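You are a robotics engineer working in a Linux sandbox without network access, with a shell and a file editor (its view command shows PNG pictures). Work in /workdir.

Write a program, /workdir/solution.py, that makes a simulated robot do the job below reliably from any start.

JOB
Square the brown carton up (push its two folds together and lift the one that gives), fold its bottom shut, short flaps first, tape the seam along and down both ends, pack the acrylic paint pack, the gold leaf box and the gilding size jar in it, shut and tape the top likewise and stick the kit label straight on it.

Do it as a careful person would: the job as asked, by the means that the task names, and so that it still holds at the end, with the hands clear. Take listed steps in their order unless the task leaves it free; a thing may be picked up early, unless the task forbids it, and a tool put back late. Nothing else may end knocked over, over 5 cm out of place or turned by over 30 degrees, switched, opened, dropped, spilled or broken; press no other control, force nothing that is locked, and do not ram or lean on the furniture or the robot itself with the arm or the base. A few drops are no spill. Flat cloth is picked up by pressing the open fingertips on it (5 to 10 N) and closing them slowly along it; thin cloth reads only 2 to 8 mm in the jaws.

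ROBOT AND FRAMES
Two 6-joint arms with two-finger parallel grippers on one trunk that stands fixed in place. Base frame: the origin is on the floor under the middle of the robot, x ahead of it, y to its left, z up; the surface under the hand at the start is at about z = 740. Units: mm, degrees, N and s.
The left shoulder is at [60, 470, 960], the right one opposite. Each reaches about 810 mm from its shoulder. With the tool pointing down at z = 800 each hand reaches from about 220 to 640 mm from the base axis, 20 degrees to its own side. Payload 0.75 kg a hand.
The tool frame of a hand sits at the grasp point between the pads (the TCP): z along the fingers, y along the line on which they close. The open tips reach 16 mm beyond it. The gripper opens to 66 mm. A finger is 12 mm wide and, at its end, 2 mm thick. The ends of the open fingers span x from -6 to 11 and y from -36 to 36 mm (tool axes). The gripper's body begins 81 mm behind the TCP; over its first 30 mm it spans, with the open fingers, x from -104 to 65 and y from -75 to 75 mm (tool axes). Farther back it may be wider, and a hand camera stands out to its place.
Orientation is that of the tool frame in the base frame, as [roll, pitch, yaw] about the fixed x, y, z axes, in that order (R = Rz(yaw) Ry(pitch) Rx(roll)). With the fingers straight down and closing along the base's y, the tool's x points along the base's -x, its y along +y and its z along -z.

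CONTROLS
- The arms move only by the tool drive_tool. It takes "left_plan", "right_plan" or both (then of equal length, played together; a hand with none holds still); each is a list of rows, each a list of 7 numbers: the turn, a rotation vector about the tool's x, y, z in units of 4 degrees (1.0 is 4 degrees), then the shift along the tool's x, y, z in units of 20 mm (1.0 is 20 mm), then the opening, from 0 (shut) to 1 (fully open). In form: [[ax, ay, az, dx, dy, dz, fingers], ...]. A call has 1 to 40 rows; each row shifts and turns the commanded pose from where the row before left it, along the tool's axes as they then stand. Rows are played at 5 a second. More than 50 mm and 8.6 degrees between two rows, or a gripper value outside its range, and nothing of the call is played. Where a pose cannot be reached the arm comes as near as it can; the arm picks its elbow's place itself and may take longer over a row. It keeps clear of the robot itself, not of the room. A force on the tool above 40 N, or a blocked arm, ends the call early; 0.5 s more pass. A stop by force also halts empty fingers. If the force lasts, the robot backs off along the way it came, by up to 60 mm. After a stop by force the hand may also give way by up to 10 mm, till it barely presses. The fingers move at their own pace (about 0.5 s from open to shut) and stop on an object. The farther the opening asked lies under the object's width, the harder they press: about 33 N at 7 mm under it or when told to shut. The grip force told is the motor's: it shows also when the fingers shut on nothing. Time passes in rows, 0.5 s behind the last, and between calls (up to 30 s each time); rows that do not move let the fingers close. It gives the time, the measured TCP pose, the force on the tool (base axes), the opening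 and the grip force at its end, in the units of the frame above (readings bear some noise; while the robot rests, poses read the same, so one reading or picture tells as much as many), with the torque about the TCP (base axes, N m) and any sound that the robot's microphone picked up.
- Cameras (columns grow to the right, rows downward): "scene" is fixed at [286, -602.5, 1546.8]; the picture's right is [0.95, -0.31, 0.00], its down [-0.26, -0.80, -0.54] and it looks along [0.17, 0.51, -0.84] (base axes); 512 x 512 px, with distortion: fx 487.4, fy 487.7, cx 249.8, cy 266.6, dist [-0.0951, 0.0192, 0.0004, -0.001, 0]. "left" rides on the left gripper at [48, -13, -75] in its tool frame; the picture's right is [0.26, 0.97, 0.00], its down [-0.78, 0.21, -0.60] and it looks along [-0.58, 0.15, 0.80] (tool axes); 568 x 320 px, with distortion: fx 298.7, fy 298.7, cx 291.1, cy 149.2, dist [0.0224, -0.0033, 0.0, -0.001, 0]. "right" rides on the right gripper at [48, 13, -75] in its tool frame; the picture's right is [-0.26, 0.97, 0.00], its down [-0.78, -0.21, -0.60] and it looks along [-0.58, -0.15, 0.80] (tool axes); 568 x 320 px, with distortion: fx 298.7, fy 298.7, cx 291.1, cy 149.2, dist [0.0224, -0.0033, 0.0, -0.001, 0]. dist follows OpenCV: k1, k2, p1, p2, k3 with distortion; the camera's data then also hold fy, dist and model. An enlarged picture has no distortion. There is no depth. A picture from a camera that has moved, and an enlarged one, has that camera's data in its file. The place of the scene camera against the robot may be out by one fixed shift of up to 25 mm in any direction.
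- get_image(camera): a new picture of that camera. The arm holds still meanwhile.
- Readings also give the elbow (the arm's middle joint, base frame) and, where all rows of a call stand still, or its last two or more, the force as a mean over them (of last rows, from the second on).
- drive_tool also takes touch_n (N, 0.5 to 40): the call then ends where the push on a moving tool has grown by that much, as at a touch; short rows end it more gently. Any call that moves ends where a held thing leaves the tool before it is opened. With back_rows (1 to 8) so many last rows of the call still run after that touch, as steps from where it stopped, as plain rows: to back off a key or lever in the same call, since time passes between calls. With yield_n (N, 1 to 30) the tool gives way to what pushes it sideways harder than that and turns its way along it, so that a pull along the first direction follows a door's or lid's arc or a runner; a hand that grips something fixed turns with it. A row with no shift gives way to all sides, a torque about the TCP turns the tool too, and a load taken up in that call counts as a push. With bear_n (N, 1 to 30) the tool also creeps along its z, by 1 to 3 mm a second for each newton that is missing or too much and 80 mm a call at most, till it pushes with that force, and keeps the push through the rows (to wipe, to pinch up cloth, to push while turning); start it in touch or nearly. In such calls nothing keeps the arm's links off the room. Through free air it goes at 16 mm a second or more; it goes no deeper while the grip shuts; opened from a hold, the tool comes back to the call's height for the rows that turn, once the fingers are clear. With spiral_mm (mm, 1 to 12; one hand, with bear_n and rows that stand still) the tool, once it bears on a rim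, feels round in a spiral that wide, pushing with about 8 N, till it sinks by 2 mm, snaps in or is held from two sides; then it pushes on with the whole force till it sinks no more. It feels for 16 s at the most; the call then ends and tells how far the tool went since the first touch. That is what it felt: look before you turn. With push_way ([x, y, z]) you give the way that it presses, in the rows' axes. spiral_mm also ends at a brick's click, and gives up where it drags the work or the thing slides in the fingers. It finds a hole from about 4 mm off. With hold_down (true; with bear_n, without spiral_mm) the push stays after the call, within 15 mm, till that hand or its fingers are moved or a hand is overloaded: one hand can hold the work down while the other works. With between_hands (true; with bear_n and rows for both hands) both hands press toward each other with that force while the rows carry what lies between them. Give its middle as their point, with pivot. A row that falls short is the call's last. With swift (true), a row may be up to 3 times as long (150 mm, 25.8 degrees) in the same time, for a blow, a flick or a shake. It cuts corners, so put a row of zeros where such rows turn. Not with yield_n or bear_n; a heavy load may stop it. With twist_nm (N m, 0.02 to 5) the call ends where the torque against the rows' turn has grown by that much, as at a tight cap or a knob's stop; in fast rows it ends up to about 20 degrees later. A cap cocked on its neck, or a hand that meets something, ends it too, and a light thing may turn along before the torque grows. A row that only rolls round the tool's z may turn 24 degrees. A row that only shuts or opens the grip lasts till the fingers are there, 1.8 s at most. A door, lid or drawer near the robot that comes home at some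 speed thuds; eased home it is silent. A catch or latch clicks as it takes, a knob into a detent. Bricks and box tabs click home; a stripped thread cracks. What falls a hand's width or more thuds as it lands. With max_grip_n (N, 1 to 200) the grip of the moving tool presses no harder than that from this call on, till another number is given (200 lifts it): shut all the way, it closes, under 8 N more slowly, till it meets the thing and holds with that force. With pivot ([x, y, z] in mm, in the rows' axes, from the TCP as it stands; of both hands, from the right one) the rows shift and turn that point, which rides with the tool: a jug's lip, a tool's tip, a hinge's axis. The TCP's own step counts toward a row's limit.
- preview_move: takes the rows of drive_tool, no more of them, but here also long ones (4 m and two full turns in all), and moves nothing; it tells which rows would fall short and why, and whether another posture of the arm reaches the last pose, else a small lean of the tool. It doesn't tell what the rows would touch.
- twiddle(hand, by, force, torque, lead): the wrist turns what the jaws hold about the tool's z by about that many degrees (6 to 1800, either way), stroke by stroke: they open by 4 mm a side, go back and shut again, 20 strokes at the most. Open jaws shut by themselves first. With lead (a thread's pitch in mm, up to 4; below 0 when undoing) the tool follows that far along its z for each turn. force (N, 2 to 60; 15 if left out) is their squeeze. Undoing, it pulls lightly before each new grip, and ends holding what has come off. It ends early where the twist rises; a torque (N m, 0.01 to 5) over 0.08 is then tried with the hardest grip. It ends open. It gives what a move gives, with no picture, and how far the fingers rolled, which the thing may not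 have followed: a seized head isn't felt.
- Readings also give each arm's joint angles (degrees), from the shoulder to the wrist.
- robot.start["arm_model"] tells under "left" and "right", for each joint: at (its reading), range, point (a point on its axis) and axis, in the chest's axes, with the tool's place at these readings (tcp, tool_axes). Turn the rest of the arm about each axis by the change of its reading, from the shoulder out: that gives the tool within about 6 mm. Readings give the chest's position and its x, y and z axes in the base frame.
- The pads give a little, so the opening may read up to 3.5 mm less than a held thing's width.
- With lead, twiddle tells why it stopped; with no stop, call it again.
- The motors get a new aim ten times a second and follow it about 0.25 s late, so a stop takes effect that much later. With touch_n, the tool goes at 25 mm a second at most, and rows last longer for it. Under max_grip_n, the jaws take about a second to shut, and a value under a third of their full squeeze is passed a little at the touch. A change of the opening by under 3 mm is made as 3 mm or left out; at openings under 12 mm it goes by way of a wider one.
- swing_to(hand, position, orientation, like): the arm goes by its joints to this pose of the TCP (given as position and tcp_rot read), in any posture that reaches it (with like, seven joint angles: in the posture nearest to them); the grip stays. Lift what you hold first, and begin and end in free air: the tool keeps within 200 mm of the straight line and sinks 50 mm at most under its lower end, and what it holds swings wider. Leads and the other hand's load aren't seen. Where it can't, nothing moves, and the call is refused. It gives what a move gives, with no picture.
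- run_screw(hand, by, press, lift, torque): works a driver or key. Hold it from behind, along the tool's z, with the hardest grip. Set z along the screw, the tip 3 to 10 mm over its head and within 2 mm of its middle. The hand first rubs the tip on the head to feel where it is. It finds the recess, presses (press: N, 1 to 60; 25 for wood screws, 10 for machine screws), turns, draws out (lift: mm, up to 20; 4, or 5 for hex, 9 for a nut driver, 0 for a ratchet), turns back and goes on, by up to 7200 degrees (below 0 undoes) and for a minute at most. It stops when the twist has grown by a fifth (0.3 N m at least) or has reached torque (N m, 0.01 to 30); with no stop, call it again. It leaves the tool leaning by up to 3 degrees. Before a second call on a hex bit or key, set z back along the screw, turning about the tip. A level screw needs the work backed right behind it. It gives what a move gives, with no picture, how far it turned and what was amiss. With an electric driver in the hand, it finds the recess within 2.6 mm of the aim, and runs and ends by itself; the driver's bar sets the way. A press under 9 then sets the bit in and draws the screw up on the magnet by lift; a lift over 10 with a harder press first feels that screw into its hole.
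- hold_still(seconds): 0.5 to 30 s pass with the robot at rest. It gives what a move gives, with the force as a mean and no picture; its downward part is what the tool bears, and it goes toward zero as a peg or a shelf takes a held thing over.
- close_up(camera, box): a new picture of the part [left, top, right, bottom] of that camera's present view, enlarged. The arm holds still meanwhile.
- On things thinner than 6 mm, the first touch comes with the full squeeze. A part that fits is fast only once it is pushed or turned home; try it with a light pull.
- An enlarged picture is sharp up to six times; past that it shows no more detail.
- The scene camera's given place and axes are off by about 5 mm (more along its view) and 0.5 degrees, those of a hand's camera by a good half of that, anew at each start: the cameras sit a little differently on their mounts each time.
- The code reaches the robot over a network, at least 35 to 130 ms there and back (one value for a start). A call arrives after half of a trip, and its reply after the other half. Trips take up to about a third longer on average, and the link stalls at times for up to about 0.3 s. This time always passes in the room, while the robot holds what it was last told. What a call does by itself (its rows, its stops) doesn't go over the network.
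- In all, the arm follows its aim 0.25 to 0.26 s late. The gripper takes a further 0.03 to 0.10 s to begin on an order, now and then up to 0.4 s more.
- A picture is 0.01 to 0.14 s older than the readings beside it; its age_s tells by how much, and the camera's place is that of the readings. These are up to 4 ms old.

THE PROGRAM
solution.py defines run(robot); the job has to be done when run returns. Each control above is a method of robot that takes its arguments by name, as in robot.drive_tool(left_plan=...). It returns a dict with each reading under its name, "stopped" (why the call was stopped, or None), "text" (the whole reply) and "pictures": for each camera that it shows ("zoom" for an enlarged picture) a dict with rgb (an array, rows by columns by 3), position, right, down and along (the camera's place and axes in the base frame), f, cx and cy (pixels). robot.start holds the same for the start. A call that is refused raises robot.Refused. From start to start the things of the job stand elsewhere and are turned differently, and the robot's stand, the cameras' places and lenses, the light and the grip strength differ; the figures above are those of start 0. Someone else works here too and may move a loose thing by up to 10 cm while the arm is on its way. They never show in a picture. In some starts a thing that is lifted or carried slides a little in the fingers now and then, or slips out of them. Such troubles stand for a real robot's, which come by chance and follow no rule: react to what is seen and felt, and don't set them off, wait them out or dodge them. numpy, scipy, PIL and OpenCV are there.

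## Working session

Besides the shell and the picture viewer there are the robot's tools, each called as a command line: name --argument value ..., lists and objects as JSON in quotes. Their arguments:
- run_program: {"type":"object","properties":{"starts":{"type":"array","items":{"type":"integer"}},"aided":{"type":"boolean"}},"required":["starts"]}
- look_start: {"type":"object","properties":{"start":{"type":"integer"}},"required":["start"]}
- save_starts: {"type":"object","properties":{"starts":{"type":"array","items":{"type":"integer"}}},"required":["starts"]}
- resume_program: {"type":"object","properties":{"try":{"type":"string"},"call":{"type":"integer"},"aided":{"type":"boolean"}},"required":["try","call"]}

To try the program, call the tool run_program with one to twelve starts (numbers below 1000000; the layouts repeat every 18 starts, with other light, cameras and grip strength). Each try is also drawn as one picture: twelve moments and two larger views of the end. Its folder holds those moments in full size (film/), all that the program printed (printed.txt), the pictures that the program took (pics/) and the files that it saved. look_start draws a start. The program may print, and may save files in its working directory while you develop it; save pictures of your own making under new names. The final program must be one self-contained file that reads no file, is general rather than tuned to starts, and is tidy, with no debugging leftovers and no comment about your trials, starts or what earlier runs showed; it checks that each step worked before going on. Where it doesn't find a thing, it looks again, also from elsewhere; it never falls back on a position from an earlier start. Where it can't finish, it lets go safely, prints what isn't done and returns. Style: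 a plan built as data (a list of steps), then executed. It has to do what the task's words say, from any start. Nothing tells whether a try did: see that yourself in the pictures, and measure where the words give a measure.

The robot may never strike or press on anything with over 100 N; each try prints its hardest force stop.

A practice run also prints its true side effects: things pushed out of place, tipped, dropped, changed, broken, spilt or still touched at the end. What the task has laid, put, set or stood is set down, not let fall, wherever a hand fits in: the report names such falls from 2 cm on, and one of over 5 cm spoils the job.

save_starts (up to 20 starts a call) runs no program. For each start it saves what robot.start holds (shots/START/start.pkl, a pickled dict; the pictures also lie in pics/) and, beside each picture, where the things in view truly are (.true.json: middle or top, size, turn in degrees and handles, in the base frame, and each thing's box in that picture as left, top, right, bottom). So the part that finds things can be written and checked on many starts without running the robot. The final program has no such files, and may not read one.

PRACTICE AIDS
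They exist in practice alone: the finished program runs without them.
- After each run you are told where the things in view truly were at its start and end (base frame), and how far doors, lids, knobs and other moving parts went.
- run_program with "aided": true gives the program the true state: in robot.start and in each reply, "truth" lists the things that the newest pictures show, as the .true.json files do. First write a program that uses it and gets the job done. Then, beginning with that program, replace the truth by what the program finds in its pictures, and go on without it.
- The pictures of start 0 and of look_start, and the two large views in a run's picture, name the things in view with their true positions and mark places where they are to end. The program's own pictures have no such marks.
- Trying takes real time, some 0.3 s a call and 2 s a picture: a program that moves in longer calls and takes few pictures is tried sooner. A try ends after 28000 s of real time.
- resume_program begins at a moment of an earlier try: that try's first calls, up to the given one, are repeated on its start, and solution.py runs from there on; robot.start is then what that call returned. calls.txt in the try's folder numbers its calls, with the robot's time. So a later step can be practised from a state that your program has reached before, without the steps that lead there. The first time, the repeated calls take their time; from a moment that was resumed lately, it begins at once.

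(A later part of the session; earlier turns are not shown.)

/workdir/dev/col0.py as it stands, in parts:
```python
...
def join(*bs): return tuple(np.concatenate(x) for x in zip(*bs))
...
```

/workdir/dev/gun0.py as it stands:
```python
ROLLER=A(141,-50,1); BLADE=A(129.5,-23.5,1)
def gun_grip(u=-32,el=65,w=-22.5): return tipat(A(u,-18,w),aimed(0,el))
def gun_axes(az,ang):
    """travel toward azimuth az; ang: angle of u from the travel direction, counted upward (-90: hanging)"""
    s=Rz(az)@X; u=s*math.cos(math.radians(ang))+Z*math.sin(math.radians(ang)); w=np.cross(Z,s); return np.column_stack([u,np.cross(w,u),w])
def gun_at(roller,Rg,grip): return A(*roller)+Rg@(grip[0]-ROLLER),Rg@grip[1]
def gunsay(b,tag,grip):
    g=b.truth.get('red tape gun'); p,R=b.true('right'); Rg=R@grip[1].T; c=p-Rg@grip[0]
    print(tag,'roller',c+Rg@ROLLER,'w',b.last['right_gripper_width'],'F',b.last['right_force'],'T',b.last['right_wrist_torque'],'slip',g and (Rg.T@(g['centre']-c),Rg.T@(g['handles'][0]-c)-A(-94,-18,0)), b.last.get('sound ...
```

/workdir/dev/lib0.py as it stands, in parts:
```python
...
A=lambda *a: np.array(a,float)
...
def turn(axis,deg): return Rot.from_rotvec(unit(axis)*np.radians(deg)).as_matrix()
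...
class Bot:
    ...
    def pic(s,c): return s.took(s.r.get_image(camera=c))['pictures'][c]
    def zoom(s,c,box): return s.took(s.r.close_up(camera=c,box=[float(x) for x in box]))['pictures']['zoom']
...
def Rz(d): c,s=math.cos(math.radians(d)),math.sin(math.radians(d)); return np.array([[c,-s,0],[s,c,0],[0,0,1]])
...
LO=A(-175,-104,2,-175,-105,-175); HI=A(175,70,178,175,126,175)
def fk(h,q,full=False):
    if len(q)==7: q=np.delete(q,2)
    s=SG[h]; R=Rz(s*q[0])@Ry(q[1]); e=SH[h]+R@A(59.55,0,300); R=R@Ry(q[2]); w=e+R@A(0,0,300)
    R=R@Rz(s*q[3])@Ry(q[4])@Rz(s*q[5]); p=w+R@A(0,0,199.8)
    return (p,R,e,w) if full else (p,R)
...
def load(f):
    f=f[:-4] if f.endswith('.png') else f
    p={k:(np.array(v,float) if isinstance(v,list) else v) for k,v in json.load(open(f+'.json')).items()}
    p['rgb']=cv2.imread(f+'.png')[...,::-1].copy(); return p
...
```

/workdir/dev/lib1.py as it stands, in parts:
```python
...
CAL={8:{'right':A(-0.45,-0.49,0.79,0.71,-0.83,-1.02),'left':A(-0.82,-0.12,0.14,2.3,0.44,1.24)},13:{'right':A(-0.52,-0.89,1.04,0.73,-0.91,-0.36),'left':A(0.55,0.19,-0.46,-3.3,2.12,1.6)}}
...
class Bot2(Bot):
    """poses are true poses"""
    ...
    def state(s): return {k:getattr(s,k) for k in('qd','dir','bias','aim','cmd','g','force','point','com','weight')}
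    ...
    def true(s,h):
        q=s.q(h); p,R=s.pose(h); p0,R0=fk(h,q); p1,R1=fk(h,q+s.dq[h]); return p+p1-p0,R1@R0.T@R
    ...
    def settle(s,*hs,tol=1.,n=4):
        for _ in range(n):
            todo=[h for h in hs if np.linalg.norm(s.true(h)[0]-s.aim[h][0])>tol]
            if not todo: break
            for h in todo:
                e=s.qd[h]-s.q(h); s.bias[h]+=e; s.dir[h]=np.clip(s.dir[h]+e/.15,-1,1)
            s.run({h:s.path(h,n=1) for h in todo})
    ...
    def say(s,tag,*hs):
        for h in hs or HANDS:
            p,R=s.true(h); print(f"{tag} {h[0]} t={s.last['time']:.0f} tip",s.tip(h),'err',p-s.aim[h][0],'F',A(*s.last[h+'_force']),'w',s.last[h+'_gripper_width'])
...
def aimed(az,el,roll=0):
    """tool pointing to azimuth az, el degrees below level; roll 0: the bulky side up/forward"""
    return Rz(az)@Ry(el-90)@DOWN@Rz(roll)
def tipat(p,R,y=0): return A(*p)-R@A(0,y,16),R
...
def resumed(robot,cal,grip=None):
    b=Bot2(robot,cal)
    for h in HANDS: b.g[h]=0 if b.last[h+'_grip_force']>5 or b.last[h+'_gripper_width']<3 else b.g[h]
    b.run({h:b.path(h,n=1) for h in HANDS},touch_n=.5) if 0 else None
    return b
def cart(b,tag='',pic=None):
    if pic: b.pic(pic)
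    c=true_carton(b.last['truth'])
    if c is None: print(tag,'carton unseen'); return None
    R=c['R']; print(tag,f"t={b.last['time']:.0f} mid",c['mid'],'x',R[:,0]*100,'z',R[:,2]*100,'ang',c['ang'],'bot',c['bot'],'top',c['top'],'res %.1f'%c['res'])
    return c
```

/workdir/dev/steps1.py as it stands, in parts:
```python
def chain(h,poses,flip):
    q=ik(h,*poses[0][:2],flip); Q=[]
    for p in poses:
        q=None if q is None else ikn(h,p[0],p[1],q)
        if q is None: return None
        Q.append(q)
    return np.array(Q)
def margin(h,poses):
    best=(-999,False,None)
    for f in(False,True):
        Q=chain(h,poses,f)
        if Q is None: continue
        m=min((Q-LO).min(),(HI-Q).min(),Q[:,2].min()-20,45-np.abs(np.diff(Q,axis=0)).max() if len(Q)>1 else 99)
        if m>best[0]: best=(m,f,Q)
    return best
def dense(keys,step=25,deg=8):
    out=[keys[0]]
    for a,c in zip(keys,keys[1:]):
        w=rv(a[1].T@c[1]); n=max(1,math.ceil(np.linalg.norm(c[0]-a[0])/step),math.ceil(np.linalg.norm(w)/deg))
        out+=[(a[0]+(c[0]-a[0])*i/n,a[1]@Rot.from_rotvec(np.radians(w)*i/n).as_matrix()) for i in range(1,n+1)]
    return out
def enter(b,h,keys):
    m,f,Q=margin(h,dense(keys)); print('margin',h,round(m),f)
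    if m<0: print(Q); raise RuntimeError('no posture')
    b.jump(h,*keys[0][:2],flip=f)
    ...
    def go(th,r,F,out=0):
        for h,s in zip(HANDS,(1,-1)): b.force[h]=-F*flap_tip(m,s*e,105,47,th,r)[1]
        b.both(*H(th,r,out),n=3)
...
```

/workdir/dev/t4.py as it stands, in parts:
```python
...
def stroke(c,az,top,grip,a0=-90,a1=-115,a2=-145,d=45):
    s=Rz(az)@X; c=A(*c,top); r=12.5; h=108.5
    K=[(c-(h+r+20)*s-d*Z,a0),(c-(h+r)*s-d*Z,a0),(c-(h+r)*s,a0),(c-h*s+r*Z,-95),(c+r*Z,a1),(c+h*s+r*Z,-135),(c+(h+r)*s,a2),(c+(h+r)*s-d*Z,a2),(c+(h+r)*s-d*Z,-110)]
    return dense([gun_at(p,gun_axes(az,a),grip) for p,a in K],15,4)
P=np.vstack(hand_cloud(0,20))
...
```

```bash
cd /workdir; python - <<'E'
exec(open('/workdir/dev/t4.py').read().split('for grip in')[0])
def ev(c,az,grip,**k):
    out=[]
    for top in(919.5,848):
        K=stroke(c,az,top,grip,**k); best=None
        for f in(0,1):
            Q=chain('right',K,f)
            if Q is None: continue
            m=min((Q-LO).min(),(HI-Q).min())
            if best is None or m>best[0]: best=(m,Q,f)
        if best is None: return '       -       '
        m,Q,f=best; cl=999
        for q in Q[::2]:
            p,R,e,w=fk('right',q,True); pts=np.vstack([P@R.T+p]); d=np.maximum(pts[:,0]-190,pts[:,2]-833).min()
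            seg=e+(w-e)*np.linspace(0,1,6)[:,None]; d=min(d,(np.maximum(seg[:,0]-190,seg[:,2]-833)-40).min(),pts[:,2].min()-740); cl=min(cl,d)
        out.append((m,Q[:,2].min(),np.abs(Q[:,4]).min(),cl))
    return '%4d %3d %2d %3d'%tuple(np.min(out,0))
for roll in(0,180):
 for u,el in((-35,65),(-40,75)):
  grip=tipat(A(u,-18,-22.5),aimed(0,el,roll)); print('grip',roll,el)
  for az in(80,90,100,110,135,160,180):
    print('%4d'%az,' | '.join(ev(c,az,grip) for c in((340,-100),(340,-160),(340,-200),(340,-240),(340,-280),(400,-200),(400,-240),(400,-280))))
E
python - <<'E'
import json,glob
for i in range(18):
    T={t['name']:t for f in glob.glob(f'/workdir/shots/{i}/pics/*.true.json') for t in (lambda d:d if isinstance(d,list) else d['things'])(json.load(open(f)))}
    g=T.get('red tape gun'); print(i,g and (g['centre'],g['yaw']),end='; ')
E
```

```text
grip 0 65
  80        -        |        -        |        -        |        -        |   14  45 37  59 |        -        |        -        |    9  28 27 102
  90        -        |        -        |        -        |   15  45 25  58 |   16  64 10  58 |        -        |   11  34 17  78 |   15  58  7  78
 100        -        |        -        |   15  47 16  49 |    3  66  8  49 |  -85  80  3  49 |   13  41  8  59 | -109  62  2  59 |  -83  76  1  59
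 110        -        |   16  50  6  49 | -109  68  3  49 |  -82  82  1  49 |  -83  93  4  49 | -106  66  3  49 |  -85  80  2  49 |  -86  92  2  49
 135 -101  79  2  49 |  -98  97  3  49 |  -97 106  3  49 |  -97 115  3  49 |  -84 120  1  49 |  -91 108  5  49 |  -89 109  5  49 |  -88 108  5  49
 160  -85  93  7  49 |  -85  98  7  49 |  -83  99  8  49 |  -84 100  6  49 |  -79 100  4  49 | -119  84  3  49 | -108  85  3  49 |  -83  85  2  49
 180  -65  70  1  49 | -253  77  4  49 |  -86  80  3  49 |  -62  82  1  49 | -102  83  8  49 |  -63  59  3  49 |  -62  62  3  49 |   -6  63 24  49
grip 0 75
  80        -        |        -        |        -        |   10  40 60  61 |    8  61 45  61 |        -        |    3  17 43  81 |   15  51 31  81
  90        -        |        -        |   10  39 43  45 |   12  61 29  45 |   10  76  9  45 |    5  27 32  76 |   16  54 22  76 |    6  71 12  76
 100        -        |   10  41 30  43 |   18  62 19  43 |    0  77  8  43 | -100  89  5  43 |   11  58 15  56 | -101  74  5  56 |  -96  87  0  56
 110    6  29 24  43 |    7  65 12  43 | -101  79  2  43 |  -97  91  3  43 |  -96 102  4  43 |  -99  78  4  45 |  -97  90  2  45 |  -95 101  1  45
 135  -94  89  4  43 |  -91 105  3  43 |  -91 114  2  43 |  -83 123  2  43 |  -83 125  2  43 |  -85 114  5  43 |  -84 115  5  43 |  -83 114  4  43
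 160  -73  99  8  43 |  -74 103  8  43 |  -78 105  6  43 |  -84 105  3  43 |  -73 105  4  43 |  -59  90 11  43 |  -62  91  9  43 |  -67  90  5  43
 180  -38  75 14  43 |  -48  82  9  43 |  -65  84  4  43 |  -57  86  6  43 |  -31  87 32  43 |    4  64 21  43 |   -1  66 31  43 |   -4  67 69  43
grip 180 65
  80        -        |        -        |        -        |        -        |   14  45 37  88 |        -        |        -        |    9  28 27 109
  90        -        |        -        |        -        |   15  45 25  58 |   16  64 10  58 |        -        |   11  34 17  98 |   17  58  7  98
 100        -        |        -        |   15  47 16  49 |   16  66  8  49 |   18  80  3  49 |   13  41  8  66 |   21  62  2  66 |   29  76  1  66
 110        -        |   17  50  6  49 |   20  68  3  49 |   26  82  1  49 |   26  93  4  49 |   24  66  3  49 |   31  80  2  49 |   36  92  2  49
 135   30  79  2  49 |   34  97  3  49 |   34 106  3  49 |   33 115  3  49 |   30 120  1  49 |   40 108  5  49 |   39 109  5  49 |   33 108  5  49
 160   44  93  7  49 |   33  98  7  49 |   25  99  8  49 |   18 100  6  49 |   12 100  4  49 |   27  84  3  49 |   19  85  3  49 |   12  85  2  49
 180   25  70  1  49 | -105  77  4  49 |    7  80  3  49 |    0  82  1  49 |   -4  83  8  49 |    6  59  3  49 |  -13  62  3  49 |   -6  63 24  49
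grip 180 75
  80        -        |        -        |        -        |   10  40 60  85 |    8  61 45  85 |        -        |    3  17 43  99 |   15  51 31  99
  90        -        |        -        |   10  39 43  56 |   12  61 29  56 |   10  76  9  56 |    5  27 32  85 |   16  54 22  85 |   20  71 12  85
 100        -        |   10  41 30  43 |   18  62 19  43 |   16  77  8  43 |   15  89  5  43 |   18  58 15  66 |   25  74  5  66 |   25  87  0  66
 110    6  29 24  43 |   21  65 12  43 |   22  79  2  43 |   21  91  3  43 |   20 102  4  43 |   27  78  4  45 |   32  90  2  45 |   32 101  1  45
 135   32  89  4  43 |   36 105  3  43 |   34 114  2  43 |   29 123  2  43 |   24 125  2  43 |   40 114  5  43 |   35 115  5  43 |   28 114  4  43
 160   40  99  8  43 |   28 103  8  43 |   20 105  6  43 |   13 105  3  43 |    6 105  4  43 |   23  90 11  43 |   15  91  9  43 |    8  90  5  43
 180   22  75 14  43 |   10  82  9  43 |    3  84  4  43 |   -4  86  6  43 |  -10  87 32  43 |    4  64 21  43 |   -1  66 31  43 |   -4  67 69  43
0 None; 1 None; 2 None; 3 ([432.0, -470.0, 769.0], -12.0); 4 None; 5 None; 6 None; 7 None; 8 None; 9 None; 10 None; 11 None; 12 None; 13 None; 14 None; 15 None; 16 None; 17 ([458.0, -493.0, 769.0], -5.0); 
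```

```bash
cd /workdir; cat >> dev/t4.py <<'E'
E
python - <<'E' > dev/t5.py
s=open('/workdir/dev/t4.py').read().split('for grip in')[0]
print(s+'''
def ev(c,az,grip,**k):
    out=[]
    for top in(919.5,848):
        K=stroke(c,az,top,grip,**k); best=None
        for f in(0,1):
            Q=chain('right',K,f)
            if Q is None: continue
            m=min((Q-LO).min(),(HI-Q).min())
            if best is None or m>best[0]: best=(m,Q,f)
        if best is None: return '       -       '
        m,Q,f=best; cl=999
        for q in Q[::2]:
            p,R,e,w=fk('right',q,True); pts=np.vstack([P@R.T+p]); d=np.maximum(pts[:,0]-190,pts[:,2]-833).min()
            seg=e+(w-e)*np.linspace(0,1,6)[:,None]; d=min(d,(np.maximum(seg[:,0]-190,seg[:,2]-833)-40).min(),pts[:,2].min()-740); cl=min(cl,d)
        out.append((m,Q[:,2].min(),np.abs(Q[:,4]).min(),cl))
    return '%4d %3d %2d %3d'%tuple(np.min(out,0))
''')
E
python - <<'E'
exec(open('/workdir/dev/t5.py').read())
for roll,u,el,azs in((0,-35,65,(190,200,210,225)),(180,-35,65,(190,200,210,225)),(180,-50,85,(120,135,150,165,180)),(0,-50,85,(180,195,210))):
  grip=tipat(A(u,-18,-22.5),aimed(0,el,roll)); print('grip',roll,el)
  for az in azs:
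    print('%4d'%az,' | '.join(ev(c,az,grip) for c in((340,-50),(340,-100),(340,-150),(340,-200),(380,-50),(380,-100),(380,-150),(380,-200))))
E
```

```text
grip 0 65
 190  -40  41  5  49 |  -49  54  4  49 |  -65  63  0  49 |  -93  69  1  49 |        -        |   -2  30 12  49 |    4  44 10  49 |   -1  52 24  49
 200        -        |    7  31 20  49 |   -1  47 35  49 |   -5  56 70  49 |        -        |        -        |        -        |    1  32 71  49
 210        -        |        -        |    4  18 72  49 |    5  41 82  49 |        -        |        -        |        -        |        -       
 225        -        |        -        |        -        |        -        |        -        |        -        |        -        |        -       
grip 180 65
 190   22  41  5  49 |   14  54  4  49 |  -20  63  0  49 |   -3  69  1  49 |        -        |   15  30 12  49 |    6  44 10  49 |   -1  52 24  49
 200        -        |    7  31 20  49 |   -1  47 35  49 |   -5  56 70  49 |        -        |        -        |        -        |    1  32 71  49
 210        -        |        -        |    4  18 72  49 |   -9  41 82  49 |        -        |        -        |        -        |        -       
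 225        -        |        -        |        -        |        -        |        -        |        -        |        -        |        -       
grip 180 85
 120   11  49 26  39 |   21  71 22  39 |   28  88 18  39 |   25 101 16  39 |   11  49 23  39 |   21  71 20  39 |   29  88 18  39 |   33 101 18  39
 135   26  82 18  39 |   33  96 19  39 |   36 109 19  39 |   30 120 18  39 |   27  83 18  39 |   34  97 19  39 |   39 110 20  39 |   35 121 19  39
 150   38 106 20  39 |   40 113 20  39 |   34 116 20  39 |   24 118 19  39 |   38  99 19  39 |   42 104 21  39 |   36 107 22  39 |   27 109 22  39
 165   40  92 24  39 |   33  98 25  39 |   23 101 24  39 |   14 103 20  39 |   34  82 25  39 |   35  87 26  39 |   25  91 26  39 |   15  93 24  39
 180   29  72 30  39 |   21  79 29  39 |   11  84 27  39 |    1  87 21  39 |   22  57 33  39 |   22  65 34  39 |   12  71 36  39 |    3  74 36  39
grip 0 85
 180   -9  72 30  37 |   -8  79 29  37 |   -7  84 27  37 |   -5  87 21  37 |    2  57 33  37 |    5  65 34  37 |   10  71 36  37 |    3  74 36  37
 195   15  42 47  37 |   11  55 50  37 |    3  64 59  37 |    0  69 85  37 |        -        |   10  30 60  37 |   10  45 71  37 |    6  53 86  37
 210        -        |        -        |   12  36 89  39 |    8  49 91  39 |        -        |        -        |        -        |        -       
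```

```bash
cd /workdir; cat > dev/steps2.py <<'E'
class Top:
    """frame on the carton's open end: s along the seam (to the left end), l across (to the near side), z over the long hinges"""
    def __init__(t,m,az): t.m=A(*m); t.az=az; t.R=Rz(az); t.e,t.n=t.R[:,0],t.R[:,1]
    def at(t,s,l,z): return t.m+t.R@A(s,l,z+50.5)
    def pinch(t,side,end,th,roll,out=0,r=55):
        Q=turn(t.e,side*th); return t.at(0,75*side,0)+Q@(r*Z+1.75*side*t.n+end*(100+out)*t.e),Q@aimed(t.az+(180 if end>0 else 0),0,roll)
def top_of(c):
    e=c['R'][:,0]*np.sign(c['R'][:,0]@(Rz(120)@X)); return Top(c['mid'],math.degrees(math.atan2(e[1],e[0])))
def second_long(b,to,az1,top=66):
    h='right'; T=top_of(cart(b,'stood','scene')); m1=A(*to,T.m[2])
    way=[Top(T.m+(m1-T.m)*k,T.az+(az1-T.az)*k) for k in np.linspace(0,1,16)]
    ks=lambda ro:[T.pinch(-1,-1,0,ro,60)]+[T.pinch(-1,-1,t,ro) for t in np.linspace(0,top,16)]+[w.pinch(-1,-1,top,ro) for w in way]+[way[-1].pinch(-1,-1,top,ro,60)]
    ro=max((0,180),key=lambda ro:margin(h,ks(ro))[0]); K=ks(ro); print('roll',ro)
    enter(b,h,K); b.go(h,*T.pinch(-1,-1,0,ro,25),.4); b.settle(h); b.go(h,*K[1],step=10); b.go(h,g=0,n=6,max_grip_n=25); cart(b,'pinched')
    for i in(2,7,12): b.run({h:[(*k,0) for k in K[i:i+5]]}); cart(b,i)
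    p,R=b.true('left'); b.aim['left']=(p,R); b.go('left',g=.25,n=3); b.go('left',p-70*R[:,2]); cart(b,'left off')
    b.go('left',p-90*R[:,2]+80*Z)
    b.run({h:[(*k,0) for k in K[17:33]]}); b.settle(h,n=2); cart(b,'turned','scene')
    return K[-1]
def cover(b,out,s=62,el=48,off=-12,F=12):
    h='left'; T=top_of(cart(b,'stood')); R=aimed(T.az+180+off,el,0)
    K=[tipat(T.at(s,l,z),R) for l,z in((10,90),(10,52),(7,38),(2,27),(-2,12),(-2,3.5))]
    enter(b,h,K); b.go(h,g=1,n=3); b.settle(h)
    for k,f in zip(K[1:4],(0,1,2)): b.force[h]=-f*Z; b.go(h,*k,n=4); cart(b,f)
    b.go('right',g=.2,n=3); b.go('right',*out); cart(b,'right off')
    for k,f in zip(K[4:],(5,F)): b.force[h]=-f*Z; b.go(h,*k,n=4); cart(b,f)
    b.say('shut',h); b.go('right',out[0]+80*Z-30*out[1][:,2])
E
cat > dev/e12.py <<'E'
def run(robot):
    b=resumed(robot,CAL[13]); b.g['left']=0
    out=second_long(b,(385,-130),145)
    cover(b,out)
    b.zoom('scene',[150,150,330,330])
    pickle.dump(b.state(),open('state.pkl','wb'))
E
cat dev/dry.py; cat dev/mk.sh dev/p.sh; ls runs/039_start13
```

```text
"""dry run of solution.py on an ideal arm: catches limits and crashes"""
import sys,pickle,json,numpy as np,runpy,os
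G=runpy.run_path('/workdir/solution.py'); globals().update({k:v for k,v in G.items() if not k.startswith('__')})
class Refused(Exception): pass
class Fake:
    Refused=Refused
    def __init__(s,n,start=None):
        s.start=pickle.load(open(f'/workdir/shots/{n}/start.pkl','rb')) if start is None else start
        T={}
        for c in('scene','left','right'):
            for t in json.load(open(f'/workdir/shots/{n}/pics/000_{c}.true.json'))['things']: T[t['name']]=t
        s.start['truth']=list(T.values()); s.r=dict(s.start); s.r['stopped']=None; s.n=0
        s.P={h:(A(*s.r[h+'_position']),rpy(s.r[h+'_tcp_rot'])) for h in('left','right')}
        s.q={h:np.delete(s.r[h+'_joint angles'],2) for h in s.P}
    def put(s,h,p,R,near=None):
        q=ikn(h,p,R,s.q[h] if near is None else near)
        if not okq(q): print('!! limit',h,p,q)
        elif near is None and np.abs(q-s.q[h]).max()>30: print('!! jump',h,p,s.q[h],q)
        if q is not None: s.q[h]=q
        s.P[h]=(p,R); s.r[h+'_position']=list(p); s.r[h+'_tcp_rot']=list(to_rpy(R)); s.r[h+'_joint angles']=list(np.insert(s.q[h],2,0))
    def out(s): s.n+=1; return dict(s.r)
    def swing_to(s,hand,position,orientation,like=None):
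        s.put(hand,A(*position),rpy(orientation),np.delete(like,2) if like else s.q[hand]); return s.out()
    def drive_tool(s,left_plan=None,right_plan=None,**k):
        for h,pl in(('left',left_plan),('right',right_plan)):
            for r in pl or []:
                p,R=s.P[h]; r=np.array(r)
                if not k.get('swift') and (np.linalg.norm(r[3:6])>2.5 or (np.linalg.norm(r[:3])>2.15 and np.abs(r[:2]).max()>0)): print('!! long row',h,r)
                s.put(h,p+R@r[3:6]*20,R@Rot.from_rotvec(np.radians(r[:3]*4)).as_matrix()); s.r[h+'_gripper_width']=66*r[6]
        return s.out()
    def get_image(s,camera): return s.out()
    def close_up(s,camera,box): return dict(s.out(),pictures={'zoom':s.r['pictures'][camera]})
    def hold_still(s,seconds): return s.out()
if __name__=='__main__':
    os.makedirs('/tmp/dry',exist_ok=True); os.chdir('/tmp/dry')
    f=Fake(int(sys.argv[1])); run(f); print('calls',f.n)
#!/bin/bash
cd /workdir/dev; cat "$@" > /workdir/solution.py
#!/bin/bash
cat $(ls -d /workdir/runs/* | tail -1)/printed.txt | sed -E 's/ z \[[^]]*\] ang/ ang/; s/ top .*//; s/  +/ /g' | head -${1:-40}
calls.txt
film
film.png
pics
printed.txt
solution.py
state.pkl
```

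```bash
cd /workdir; dev/mk.sh lib0.py vis0.py lib1.py gun0.py col0.py steps0.py steps1.py steps2.py e12.py; python - <<'E'
exec(open('/workdir/solution.py').read())
for z in(866,794):
  T=Top((364,-89,z),90); top=66; m1=A(385,-130,z); az1=145
  way=[Top(T.m+(m1-T.m)*k,T.az+(az1-T.az)*k) for k in np.linspace(0,1,16)]
  for ro in(0,180):
    K=[T.pinch(-1,-1,0,ro,60)]+[T.pinch(-1,-1,t,ro) for t in np.linspace(0,top,16)]+[w.pinch(-1,-1,top,ro) for w in way]+[way[-1].pinch(-1,-1,top,ro,60)]
    m,f,Q=margin('right',K); print(z,ro,m,f); 
    if Q is not None: print(Q[[0,1,16,24,32,33]])
  T=way[-1]; R=aimed(T.az+180-12,48,0); print(margin('left',[tipat(T.at(62,l,z),R) for l,z in((10,90),(-2,3.5))]))
E
```

```text
866 0 -999 False
866 180 -999 False
(np.float64(30.674685712760677), False, array([[ 70. ,  29.2,  65.8, -20.8,  47.3,  32. ],
       [ 68.8,  31.8,  78.4, -27.2,  33. ,  40. ]]))
794 0 -999 False
794 180 -999 False
(np.float64(32.07165200356384), False, array([[ 70. ,  32.1,  74.8, -26.2,  36.3,  39.1],
       [ 68.8,  37.9,  82.4, -37.3,  24.3,  51.3]]))
```

```bash
cd /workdir; python - <<'E'
import re
s=open('dev/steps2.py').read()
s=s.replace("""    def pinch(t,side,end,th,roll,out=0,r=55):
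        Q=turn(t.e,side*th); return t.at(0,75*side,0)+Q@(r*Z+1.75*side*t.n+end*(100+out)*t.e),Q@aimed(t.az+(180 if end>0 else 0),0,roll)""","""    def pinch(t,side,end,th,roll,out=0,r=52,pitch=28):
        Q=turn(t.e,side*th); R=Q@aimed(t.az+(180 if end>0 else 0),pitch,roll)
        return tipat(t.at(0,75*side,0)+Q@(r*Z+1.75*side*t.n+end*84*t.e)-out*R[:,2],R)""")
open('dev/steps2.py','w').write(s)
E
sed -i 's/(385,-130),145/(380,-130),140/' dev/e12.py
dev/mk.sh lib0.py vis0.py lib1.py gun0.py col0.py steps0.py steps1.py steps2.py e12.py; python - <<'E'
exec(open('/workdir/solution.py').read())
for z in(866,794):
  T=Top((364,-89,z),90); top=66; m1=A(380,-130,z); az1=140
  way=[Top(T.m+(m1-T.m)*k,T.az+(az1-T.az)*k) for k in np.linspace(0,1,16)]
  for ro in(0,180):
    K=[T.pinch(-1,-1,0,ro,60)]+[T.pinch(-1,-1,t,ro) for t in np.linspace(0,top,16)]+[w.pinch(-1,-1,top,ro) for w in way]+[way[-1].pinch(-1,-1,top,ro,60)]
    m,f,Q=margin('right',K); print(z,ro,m,f); 
    if Q is not None: print(Q[[0,1,16,24,32,33]])
E
```

```text
866 0 5.305667859216754 True
[[   8.    12.   106.4 -112.   -70.6   67.3]
 [  15.6   16.5  106.  -107.5  -63.1   65.7]
 [  24.    11.2  139.8  -48.3  -57.9  -46.9]
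 [  13.1   24.1  115.6  -85.2  -71.5  -27.6]
 [  13.2   42.9   79.1 -105.1  -93.3  -12. ]
 [   6.7   44.2   73.9 -108.1  -99.7   -9.9]]
866 180 25.75441250667768 False
[[  8.   12.  106.4  68.   70.6  67.3]
 [ 15.6  16.5 106.   72.5  63.1  65.7]
 [ 24.   11.2 139.8 131.7  57.9 -46.9]
 [ 13.1  24.1 115.6  94.8  71.5 -27.6]
 [ 13.2  42.9  79.1  74.9  93.3 -12. ]
 [  6.7  44.2  73.9  71.9  99.7  -9.9]]
794 0 7.828399921796901 True
[[   8.    19.8  111.1 -107.5  -66.4   54.8]
 [  15.6   24.9  109.3 -101.3  -60.1   52.7]
 [  24.    27.2  138.9  -42.8  -68.5  -58.9]
 [  13.1   35.6  114.9  -81.7  -72.7  -38.7]
 [  13.2   51.4   78.4 -105.4  -91.2  -19.6]
 [   6.7   52.3   73.7 -109.2  -97.2  -17.4]]
794 180 17.67929672592784 False
[[  8.   19.8 111.1  72.5  66.4  54.8]
 [ 15.6  24.9 109.3  78.7  60.1  52.7]
 [ 24.   27.2 138.9 137.2  68.5 -58.9]
 [ 13.1  35.6 114.9  98.3  72.7 -38.7]
 [ 13.2  51.4  78.4  74.6  91.2 -19.6]
 [  6.7  52.3  73.7  70.8  97.2 -17.4]]
```

resume_program --try "runs/039_start13" --call 158 --aided true

```text
start 13: the program ran to its end; ended at 386 s after 31 calls; force stops 0; side effects: kit carton back bottom is still touched; kit carton front bottom is still touched; picture: runs/040_start13/film.png
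truly, at the start (base frame, mm): brown carton middle [410.0, -125.0, 742.0], turned -90.0 degrees; acrylic paint pack middle [320.0, 199.0, 754.0], turned 149.0 degrees; brown carton inside top [365.0, -125.0, 818.0], turned -90.0 degrees; gold leaf box middle [301.0, 39.0, 756.0], turned 50.0 degrees; gilding size jar middle [423.0, 211.0, 760.0], turned 166.0 degrees; kit label middle [505.0, 90.0, 815.0], turned -90.0 degrees; brown carton left bottom flap middle [325.0, -95.0, 748.0], turned to 0.0 degrees (shut 90.0, open 0.0); brown carton front bottom flap middle [321.0, -125.0, 742.0], turned to 0.0 degrees (shut 90.0, open 0.0); brown carton left wall middle [410.0, -95.0, 748.0], turned to 2.0 degrees (shut 90.0, open 0.0); brown carton back bottom flap middle [321.0, -275.0, 751.0], turned to 0.0 degrees (shut 90.0, open 0.0); brown carton back wall middle [410.0, -275.0, 751.0], turned to 178.0 degrees (shut 90.0, open 0.0); brown carton right bottom flap middle [325.0, -305.0, 744.0], turned to -0.0 degrees (shut 90.0, open 0.0); brown carton left top flap middle [495.0, -95.0, 748.0], turned to 0.0 degrees (shut 90.0, open 0.0); label feeder middle [531.0, 90.0, 777.0], turned -90.0 degrees; brown carton front top flap middle [499.0, -125.0, 742.0], turned to 0.0 degrees (shut 90.0, open 0.0); brown carton right wall middle [410.0, -305.0, 744.0], turned to 2.0 degrees (shut 90.0, open 0.0)
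truly, at the end (base frame, mm): brown carton middle [327.0, -182.0, 866.0], turned -40.0 degrees; acrylic paint pack middle [320.0, 199.0, 754.0], turned 149.0 degrees; brown carton inside top [376.0, -123.0, 911.0], turned -40.0 degrees; gold leaf box middle [333.0, 363.0, 756.0], turned 89.0 degrees; gilding size jar middle [423.0, 211.0, 760.0], turned 166.0 degrees; kit label middle [505.0, 90.0, 815.0], turned -90.0 degrees; brown carton front bottom flap middle [351.0, -153.0, 925.0], turned to 77.7 degrees (shut 90.0, open 0.0); brown carton back bottom flap middle [406.0, -97.0, 921.0], turned to 83.9 degrees (shut 90.0, open 0.0); brown carton back wall middle [430.0, -68.0, 866.0], turned to 92.5 degrees (shut 90.0, open 0.0); brown carton right bottom flap middle [432.0, -168.0, 913.0], turned to 89.5 degrees (shut 90.0, open 0.0); brown carton right wall middle [461.0, -193.0, 866.0], turned to 87.5 degrees (shut 90.0, open 0.0); brown carton front top flap middle [326.0, -183.0, 778.0], turned to -2.9 degrees (shut 90.0, open 0.0); brown carton right top flap middle [461.0, -193.0, 781.0], turned to -0.0 degrees (shut 90.0, open 0.0); leaflet middle [759.0, -230.0, 873.0], turned -90.0 degrees; label feeder middle [531.0, 90.0, 777.0], turned -90.0 degrees; red tape gun middle [424.0, -516.0, 769.0], turned 10.0 degrees
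truly, parts that move: brown carton left bottom flap turns from 90 (shut) to 0 (open) degrees: 0 at the start, 0 to 98.8 on the way, 89.4 at the end; brown carton front bottom flap turns from 90 (shut) to 0 (open) degrees: 0 at the start, 0 to 77.7 on the way, 77.7 at the end; brown carton left wall turns from 90 (shut) to 0 (open) degrees: 2 at the start, 2 to 90.2 on the way, 87.5 at the end; brown carton back bottom flap turns from 90 (shut) to 0 (open) degrees: 0 at the start, -1.4 to 83.9 on the way, 83.9 at the end; brown carton back wall turns from 90 (shut) to 0 (open) degrees: 178 at the start, 89.8 to 178 on the way, 92.5 at the end; brown carton right bottom flap turns from 90 (shut) to 0 (open) degrees: -0 at the start, -0 to 98.1 on the way, 89.5 at the end; brown carton left top flap turns from 90 (shut) to 0 (open) degrees: 0 at the start, 0 to 1.2 on the way, 1.2 at the end; brown carton front top flap turns from 90 (shut) to 0 (open) degrees: 0 at the start, -2.9 to 1 on the way, -2.9 at the end
stood t=342 mid [363.5 -89.1 867.1] x [   0.4 -100.    -0.1] z [  1.4  -0.1 100. ] ang 89.8 bot [72.9 88.6  0.  88.6] top [ 1.  -0.   1.2  1.2] res 1.8
roll 180
margin right 26 False
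pinched t=353 mid [365.  -89.5 867.5] x [   0.9 -100.     0.1] z [  1.9   0.1 100. ] ang 89.6 bot [73.  88.5  0.6 88.7] top [ 1.  -0.   nan  1.2] res 1.3
2 t=355 mid [363.1 -90.4 866.3] x [  -0.1 -100.     0. ] z [ -0.1   0.  100. ] ang 89.5 bot [73.3 88.5 18.8 88.7] top [ 1.  -0.   nan  1.2] res 1.9
7 t=356 mid [364.  -90.4 865.7] x [   0.  -100.    -0.1] z [ -0.1  -0.1 100. ] ang 89.5 bot [73.3 88.5 40.7 88.8] top [ 1.  -0.   nan  1.2] res 1.4
12 t=358 mid [364.1 -90.4 865.6] x [   0.2 -100.    -0.1] z [  0.2  -0.1 100. ] ang 89.4 bot [73.3 88.5 63.5 88.8] top [ 1.  -0.   nan  1.2] res 1.3
left off t=361 mid [365.  -87.4 865.7] x [  -0.7 -100.    -0.1] z [ -0.1  -0.1 100. ] ang 87.4 bot [42.3 89.  63.9 88.5] top [ nan -0.   1.5  1.2] res 1.5
turned t=368 mid [ 375.4 -128.8  866.2] x [ 76.8 -64.   -0.3] z [  0.2  -0.2 100. ] ang 87.4 bot [42.2 89.  64.7 88.5] top [ 0.3 -0.   1.6  nan] res 1.4
stood t=368 mid [ 375.4 -128.8  866.2] x [ 76.8 -64.   -0.3] z [  0.2  -0.2 100. ] ang 87.4 bot [42.2 89.  64.7 88.5] top [ 0.3 -0.   1.6  nan] res 1.4
margin left 40 False
0 t=375 mid [ 375.6 -128.3  866. ] x [ 76.9 -64.   -0.1] z [  0.1  -0.1 100. ] ang 87.4 bot [42.2 89.  64.8 88.5] top [ 0.3 -0.   nan  1.2] res 1.8
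1 t=376 mid [ 375.7 -128.2  865.7] x [ 76.9 -63.9  -0. ] z [  0.   0. 100.] ang 87.4 bot [46.4 89.  64.8 88.6] top [ 0.3 -0.   nan  1.2] res 1.3
2 t=378 mid [ 375.8 -127.9  865.7] x [ 77.  -63.9  -0.1] z [  0.1   0.1 100. ] ang 87.5 bot [53.4 89.  65.4 88.8] top [ 0.1 -0.   nan  1.2] res 1.3
right off t=381 mid [ 375.8 -127.9  865.7] x [ 77.  -63.9  -0.1] z [  0.1   0.1 100. ] ang 87.5 bot [53.5 89.  65.6 88.8] top [ 0.1 -0.   nan  1.2] res 1.3
5 t=383 mid [ 376.7 -127.1  865.7] x [ 76.9 -63.9   0.1] z [ -0.    0.2 100. ] ang 87.5 bot [60.5 89.3 73.6 88.9] top [-0.7 -0.   nan  1.2] res 1.1
12 t=384 mid [ 378.5 -124.9  865.4] x [ 77.  -63.8  -0.1] z [  0.2   0.1 100. ] ang 87.5 bot [76.4 89.5 83.1 89.3] top [-2.7 -0.   nan  1.2] res 1.4
shut l t=384 tip [321.1 -95.4 933.8] err [-7.9 -7.5 13.4] F [ 1.4 -7.  14.8] w 65.6
```

```bash
cd /workdir; dev/p.sh 12
```

```text
stood t=342 mid [363.5 -89.1 867.1] x [ 0.4 -100. -0.1] ang 89.8 bot [72.9 88.6 0. 88.6]
roll 180
margin right 26 False
pinched t=353 mid [365. -89.5 867.5] x [ 0.9 -100. 0.1] ang 89.6 bot [73. 88.5 0.6 88.7]
2 t=355 mid [363.1 -90.4 866.3] x [ -0.1 -100. 0. ] ang 89.5 bot [73.3 88.5 18.8 88.7]
7 t=356 mid [364. -90.4 865.7] x [ 0. -100. -0.1] ang 89.5 bot [73.3 88.5 40.7 88.8]
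12 t=358 mid [364.1 -90.4 865.6] x [ 0.2 -100. -0.1] ang 89.4 bot [73.3 88.5 63.5 88.8]
left off t=361 mid [365. -87.4 865.7] x [ -0.7 -100. -0.1] ang 87.4 bot [42.3 89. 63.9 88.5]
turned t=368 mid [ 375.4 -128.8 866.2] x [ 76.8 -64. -0.3] ang 87.4 bot [42.2 89. 64.7 88.5]
stood t=368 mid [ 375.4 -128.8 866.2] x [ 76.8 -64. -0.3] ang 87.4 bot [42.2 89. 64.7 88.5]
margin left 40 False
0 t=375 mid [ 375.6 -128.3 866. ] x [ 76.9 -64. -0.1] ang 87.4 bot [42.2 89. 64.8 88.5]
```

```bash
cd /workdir; cp runs/040_start13/state.pkl dev/s040.pkl; cat > dev/gun1.py <<'E'
GRIP=tipat(A(-42,-18,-22.5),aimed(0,82,180))
def gun_cloud():
    t=np.radians(np.arange(0,360,20)); ring=lambda c,r,ws:[(c[0]+r*math.cos(a),c[1]+r*math.sin(a),w) for a in t for w in ws]
    return np.array(ring((33,7.5),55,(-25,0,25))+ring((141,-50),12.5,(-27,0,27))+[(u,v,w) for u in range(-153,-20,19) for v in(-29,-7) for w in(-20,20)]+[(129.5,-23.5,w) for w in(-25,0,25)],float)
def take_gun(b,G,yaw,grip=GRIP):
    Rg=Rz(yaw); p,R=G+Rg@grip[0],Rg@grip[1]; h='right'
    enter(b,h,[(p-110*R[:,2],R),(p,R),(p+230*Z,R)]); b.pic('right')
    b.go(h,p-25*R[:,2],R,.55); b.settle(h); b.go(h,p,R,step=10); b.settle(h,n=1)
    b.go(h,g=0,n=4,max_grip_n=200); gunsay(b,'shut',grip)
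    b.weight[h]=4; b.com[h]=grip[1].T@(A(5,-10,0)-grip[0]); b.point[h]=grip[1].T@(ROLLER-grip[0])
    b.go(h,p+40*Z,step=10); gunsay(b,'40',grip); b.go(h,p+230*Z,step=20); gunsay(b,'up',grip)
def gun_pose(T,s,z,a,l=0,grip=GRIP): return gun_at(T.at(s,l,z+3.5),gun_axes(T.az,a),grip)
E
cat > dev/e13.py <<'E'
def run(robot):
    b=Bot2(robot,CAL[13],pickle.load(open('/workdir/dev/s040.pkl','rb')))
    T=top_of(cart(b,'stood')); R=b.aim['left'][1]
    b.force['left']=-14*Z; b.go('left',*tipat(T.at(62,0,10),R),.55,n=5); cart(b,'narrow'); b.say('','left')
    b.force['left']=-18*Z; b.go('left',*tipat(T.at(62,0,9),R),n=2); cart(b,'more'); b.say('','left')
    take_gun(b,A(424,-516,769),10)
    T=top_of(cart(b,'stood','scene'))
    K=[gun_pose(T,-190,60,-85),gun_pose(T,-150,-40,-85),gun_pose(T,-121,-40,-85),gun_pose(T,-121,0,-90),gun_pose(T,0,12,-115),gun_pose(T,108,12,-135),gun_pose(T,121,-45,-145)]
    enter(b,'right',K); b.pic('scene'); gunsay(b,'hang',GRIP)
    b.go('right',*K[1]); b.settle('right'); b.zoom('scene',[150,150,350,350]); gunsay(b,'near',GRIP); cart(b)
    pickle.dump(b.state(),open('state.pkl','wb'))
E
dev/mk.sh lib0.py vis0.py lib1.py gun0.py col0.py steps0.py steps1.py steps2.py gun1.py e13.py; python - <<'E'
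exec(open('/workdir/solution.py').read())
T=Top((378,-125,865.5),140); grip=GRIP
G=A(424,-516,769); Rg=Rz(10); p,R=G+Rg@grip[0],Rg@grip[1]
m,f,Q0=margin('right',dense([(p-110*R[:,2],R),(p,R),(p+230*Z,R)])); print(m,f,Q0[-1])
K=[gun_pose(T,-190,60,-85),gun_pose(T,-150,-40,-85),gun_pose(T,-121,-40,-85),gun_pose(T,-121,0,-90),gun_pose(T,0,12,-115),gun_pose(T,108,12,-135),gun_pose(T,121,-45,-145)]
m,f,Q=margin('right',dense(K)); print(m,f,Q[0],Q[-1])
C=(gun_cloud()-grip[0])@grip[1]
for k in np.linspace(0,1,9):
    p,R=fk('right',Q0[-1]+(Q[0]-Q0[-1])*k); P=C@R.T+p; print(k,p,P.min(0),P.max(0))
E
```

```text
20.544090654790352 False [-14.4  -8.3 112.9   3.6  68.2 154.5]
26.96297634208804 True [  6.7   5.8  96.5 -88.7 -43.5  85.6] [ 92.5  19.2 112.8  63.4 -57.4 -97. ]
0.0 [ 383.6 -541.4  992.3] [ 274.5 -571.1  972. ] [ 583.9 -447.9 1026. ]
0.125 [ 436.4 -571.6 1006.7] [ 328.6 -630.8  970.6] [ 631.8 -455.5 1069.7]
0.25 [ 491.3 -583.2 1036.6] [ 394.3 -669.4  978.4] [ 663.  -451.3 1102.9]
0.375 [ 542.7 -571.  1075.7] [ 464.8 -673.7  994.1] [ 674.3 -392.1 1118.1]
0.5 [ 584.1 -534.4 1116. ] [ 529.8 -641.4 1013.1] [ 666.  -334.5 1167. ]
0.625 [ 609.5 -477.2 1149.4] [ 565.8 -575.6 1029.2] [ 641.6 -288.9 1221.7]
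0.75 [ 615.  -407.4 1169.8] [ 553.8 -488.4 1034.1] [ 642.1 -251.8 1261. ]
0.875 [ 599.5 -335.4 1173.7] [ 522.1 -394.3  999.1] [ 643.9 -226.2 1279.5]
1.0 [ 565.3 -272.1 1161.2] [ 497.3 -343.6  967. ] [ 633.3 -217.7 1270.6]
```

resume_program --try "runs/040_start13" --call 189 --aided true

```text
start 13: the program crashed; ended at 404 s after 15 calls; force stops 0; side effects: kit carton back bottom is still touched; kit carton front bottom is still touched; kit gun is still touched; picture: runs/041_start13/film.png
truly, at the start (base frame, mm): brown carton middle [410.0, -125.0, 742.0], turned -90.0 degrees; acrylic paint pack middle [320.0, 199.0, 754.0], turned 149.0 degrees; brown carton inside top [365.0, -125.0, 818.0], turned -90.0 degrees; gold leaf box middle [301.0, 39.0, 756.0], turned 50.0 degrees; gilding size jar middle [423.0, 211.0, 760.0], turned 166.0 degrees; kit label middle [505.0, 90.0, 815.0], turned -90.0 degrees; brown carton left bottom flap middle [325.0, -95.0, 748.0], turned to 0.0 degrees (shut 90.0, open 0.0); brown carton front bottom flap middle [321.0, -125.0, 742.0], turned to 0.0 degrees (shut 90.0, open 0.0); brown carton left wall middle [410.0, -95.0, 748.0], turned to 2.0 degrees (shut 90.0, open 0.0); brown carton back bottom flap middle [321.0, -275.0, 751.0], turned to 0.0 degrees (shut 90.0, open 0.0); brown carton back wall middle [410.0, -275.0, 751.0], turned to 178.0 degrees (shut 90.0, open 0.0); brown carton right bottom flap middle [325.0, -305.0, 744.0], turned to -0.0 degrees (shut 90.0, open 0.0); brown carton left top flap middle [495.0, -95.0, 748.0], turned to 0.0 degrees (shut 90.0, open 0.0); label feeder middle [531.0, 90.0, 777.0], turned -90.0 degrees; brown carton front top flap middle [499.0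, -125.0, 742.0], turned to 0.0 degrees (shut 90.0, open 0.0); brown carton right wall middle [410.0, -305.0, 744.0], turned to 2.0 degrees (shut 90.0, open 0.0)
truly, at the end (base frame, mm): brown carton middle [330.0, -171.0, 866.0], turned -41.0 degrees; acrylic paint pack middle [320.0, 199.0, 754.0], turned 149.0 degrees; gold leaf box middle [333.0, 363.0, 756.0], turned 89.0 degrees; gilding size jar middle [423.0, 211.0, 760.0], turned 166.0 degrees; kit label middle [505.0, 90.0, 815.0], turned -90.0 degrees; brown carton left bottom flap middle [331.0, -71.0, 913.0], turned to 89.7 degrees (shut 90.0, open 0.0); red tape gun middle [428.0, -514.0, 982.0], turned 10.0 degrees; brown carton front bottom flap middle [356.0, -142.0, 917.0], turned to 89.6 degrees (shut 90.0, open 0.0); brown carton left wall middle [303.0, -45.0, 866.0], turned to 87.4 degrees (shut 90.0, open 0.0); brown carton back bottom flap middle [411.0, -88.0, 917.0], turned to 90.0 degrees (shut 90.0, open 0.0); brown carton back wall middle [436.0, -60.0, 866.0], turned to 92.6 degrees (shut 90.0, open 0.0); brown carton right bottom flap middle [436.0, -159.0, 913.0], turned to 89.7 degrees (shut 90.0, open 0.0); brown carton front top flap middle [329.0, -172.0, 778.0], turned to -2.6 degrees (shut 90.0, open 0.0); brown carton right wall middle [464.0, -185.0, 866.0], turned to 87.4 degrees (shut 90.0, open 0.0); brown carton right top flap middle [464.0, -186.0, 781.0], turned to 0.0 degrees (shut 90.0, open 0.0); label feeder middle [531.0, 90.0, 777.0], turned -90.0 degrees
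truly, parts that move: brown carton left bottom flap turns from 90 (shut) to 0 (open) degrees: 0 at the start, 0 to 89.7 on the way, 89.7 at the end; brown carton front bottom flap turns from 90 (shut) to 0 (open) degrees: 0 at the start, 0 to 89.6 on the way, 89.6 at the end; brown carton left wall turns from 90 (shut) to 0 (open) degrees: 2 at the start, 2 to 90.2 on the way, 87.4 at the end; brown carton back bottom flap turns from 90 (shut) to 0 (open) degrees: 0 at the start, -1.4 to 90 on the way, 90 at the end; brown carton back wall turns from 90 (shut) to 0 (open) degrees: 178 at the start, 89.8 to 178 on the way, 92.6 at the end; brown carton right bottom flap turns from 90 (shut) to 0 (open) degrees: -0 at the start, -0 to 89.7 on the way, 89.7 at the end; brown carton left top flap turns from 90 (shut) to 0 (open) degrees: 0 at the start, 0 to 1.2 on the way, 1.2 at the end; brown carton front top flap turns from 90 (shut) to 0 (open) degrees: 0 at the start, -3.3 to 1 on the way, -2.6 at the end
stood t=386 mid [ 378.8 -124.3  865.3] x [ 77.  -63.8  -0. ] z [  0.  -0. 100.] ang 87.4 bot [80.5 89.6 85.4 89.5] top [-3.3  nan  5.7  1.2] res 1.4
narrow t=388 mid [ 382.3 -117.4  865.4] x [ 75.1 -66.1  -0.2] z [  0.2  -0.  100. ] ang 88.1 bot [84.5 89.6 87.4 89.5] top [-2.6  nan  5.6  1.2] res 1.6
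 l t=388 tip [320.6 -88.8 930.2] err [-10.3  -3.9   4.4] F [-0.9 -7.6  6.1] w 37.0
more t=389 mid [ 382.9 -116.1  865.3] x [ 75.5 -65.6   0. ] z [  0.1   0.2 100. ] ang 87.5 bot [88.  89.7 89.3 89.6] top [-2.6  nan  6.1  1.2] res 1.3
 l t=389 tip [320.2 -87.4 927.6] err [-10.6  -2.6   2.9] F [-0.8 -7.1  9.3] w 36.7
margin right 21 False
shut roller [ 573.4 -541.3  769.9] w 21.8 F [-0.6, 0.4, 1.0] T [-0.12, 0.23, -0.01] slip (array([0.3, 0.7, 0.3]), array([0.7, 0.7, 0.4])) 
40 roller [ 569.9 -542.   806.9] w 22.0 F [-0.6, -1.0, -10.8] T [-0.15, 0.18, 0.04] slip (array([ 3.6, -0.2, -7.7]), array([ 6.3,  0.9, 11.7])) 
up roller [ 570.3 -537.9  995.7] w 21.8 F [2.0, -0.7, -9.0] T [-0.09, 0.17, 0.08] slip (array([  5.5,  -0.7, -15.1]), array([13.5, -0.2, 21.2])) 
stood t=403 mid [ 383.4 -115.1  865.3] x [ 75.3 -65.8  -0.1] z [  0.1   0.  100. ] ang 87.4 bot [89.6 89.7 90.  89.7] top [-2.6  nan  nan  1.2] res 1.2
margin right 27 True
Traceback (most recent call last):
  File "solution.py", line 576, in run
    enter(b,'right',K); b.pic('scene'); gunsay(b,'hang',GRIP)
    ~~~~~^^^^^^^^^^^^^
  File "solution.py", line 437, in enter
    b.jump(h,*keys[0][:2],flip=f)
    ~~~~~~^^^^^^^^^^^^^^^^^^^^^^^
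  File "solution.py", line 258, in jump
    return s.swing(h,*s.command(h,A(*p),R),like=[float(x) for x in np.insert(q,2,0)])
           ~~~~~~~^^^^^^^^^^^^^^^^^^^^^^^^^^^^^^^^^^^^^^^^^^^^^^^^^^^^^^^^^^^^^^^^^^^
  File "solution.py", line 28, in swing
    r=s.took(s.r.swing_to(hand=h,position=[float(x) for x in p],orientation=[float(x) for x in to_rpy(R)],**k))
             ~~~~~~~~~~~~^^^^^^^^^^^^^^^^^^^^^^^^^^^^^^^^^^^^^^^^^^^^^^^^^^^^^^^^^^^^^^^^^^^^^^^^^^^^^^^^^^^^^
Refused: it found no way there; nothing moved
```

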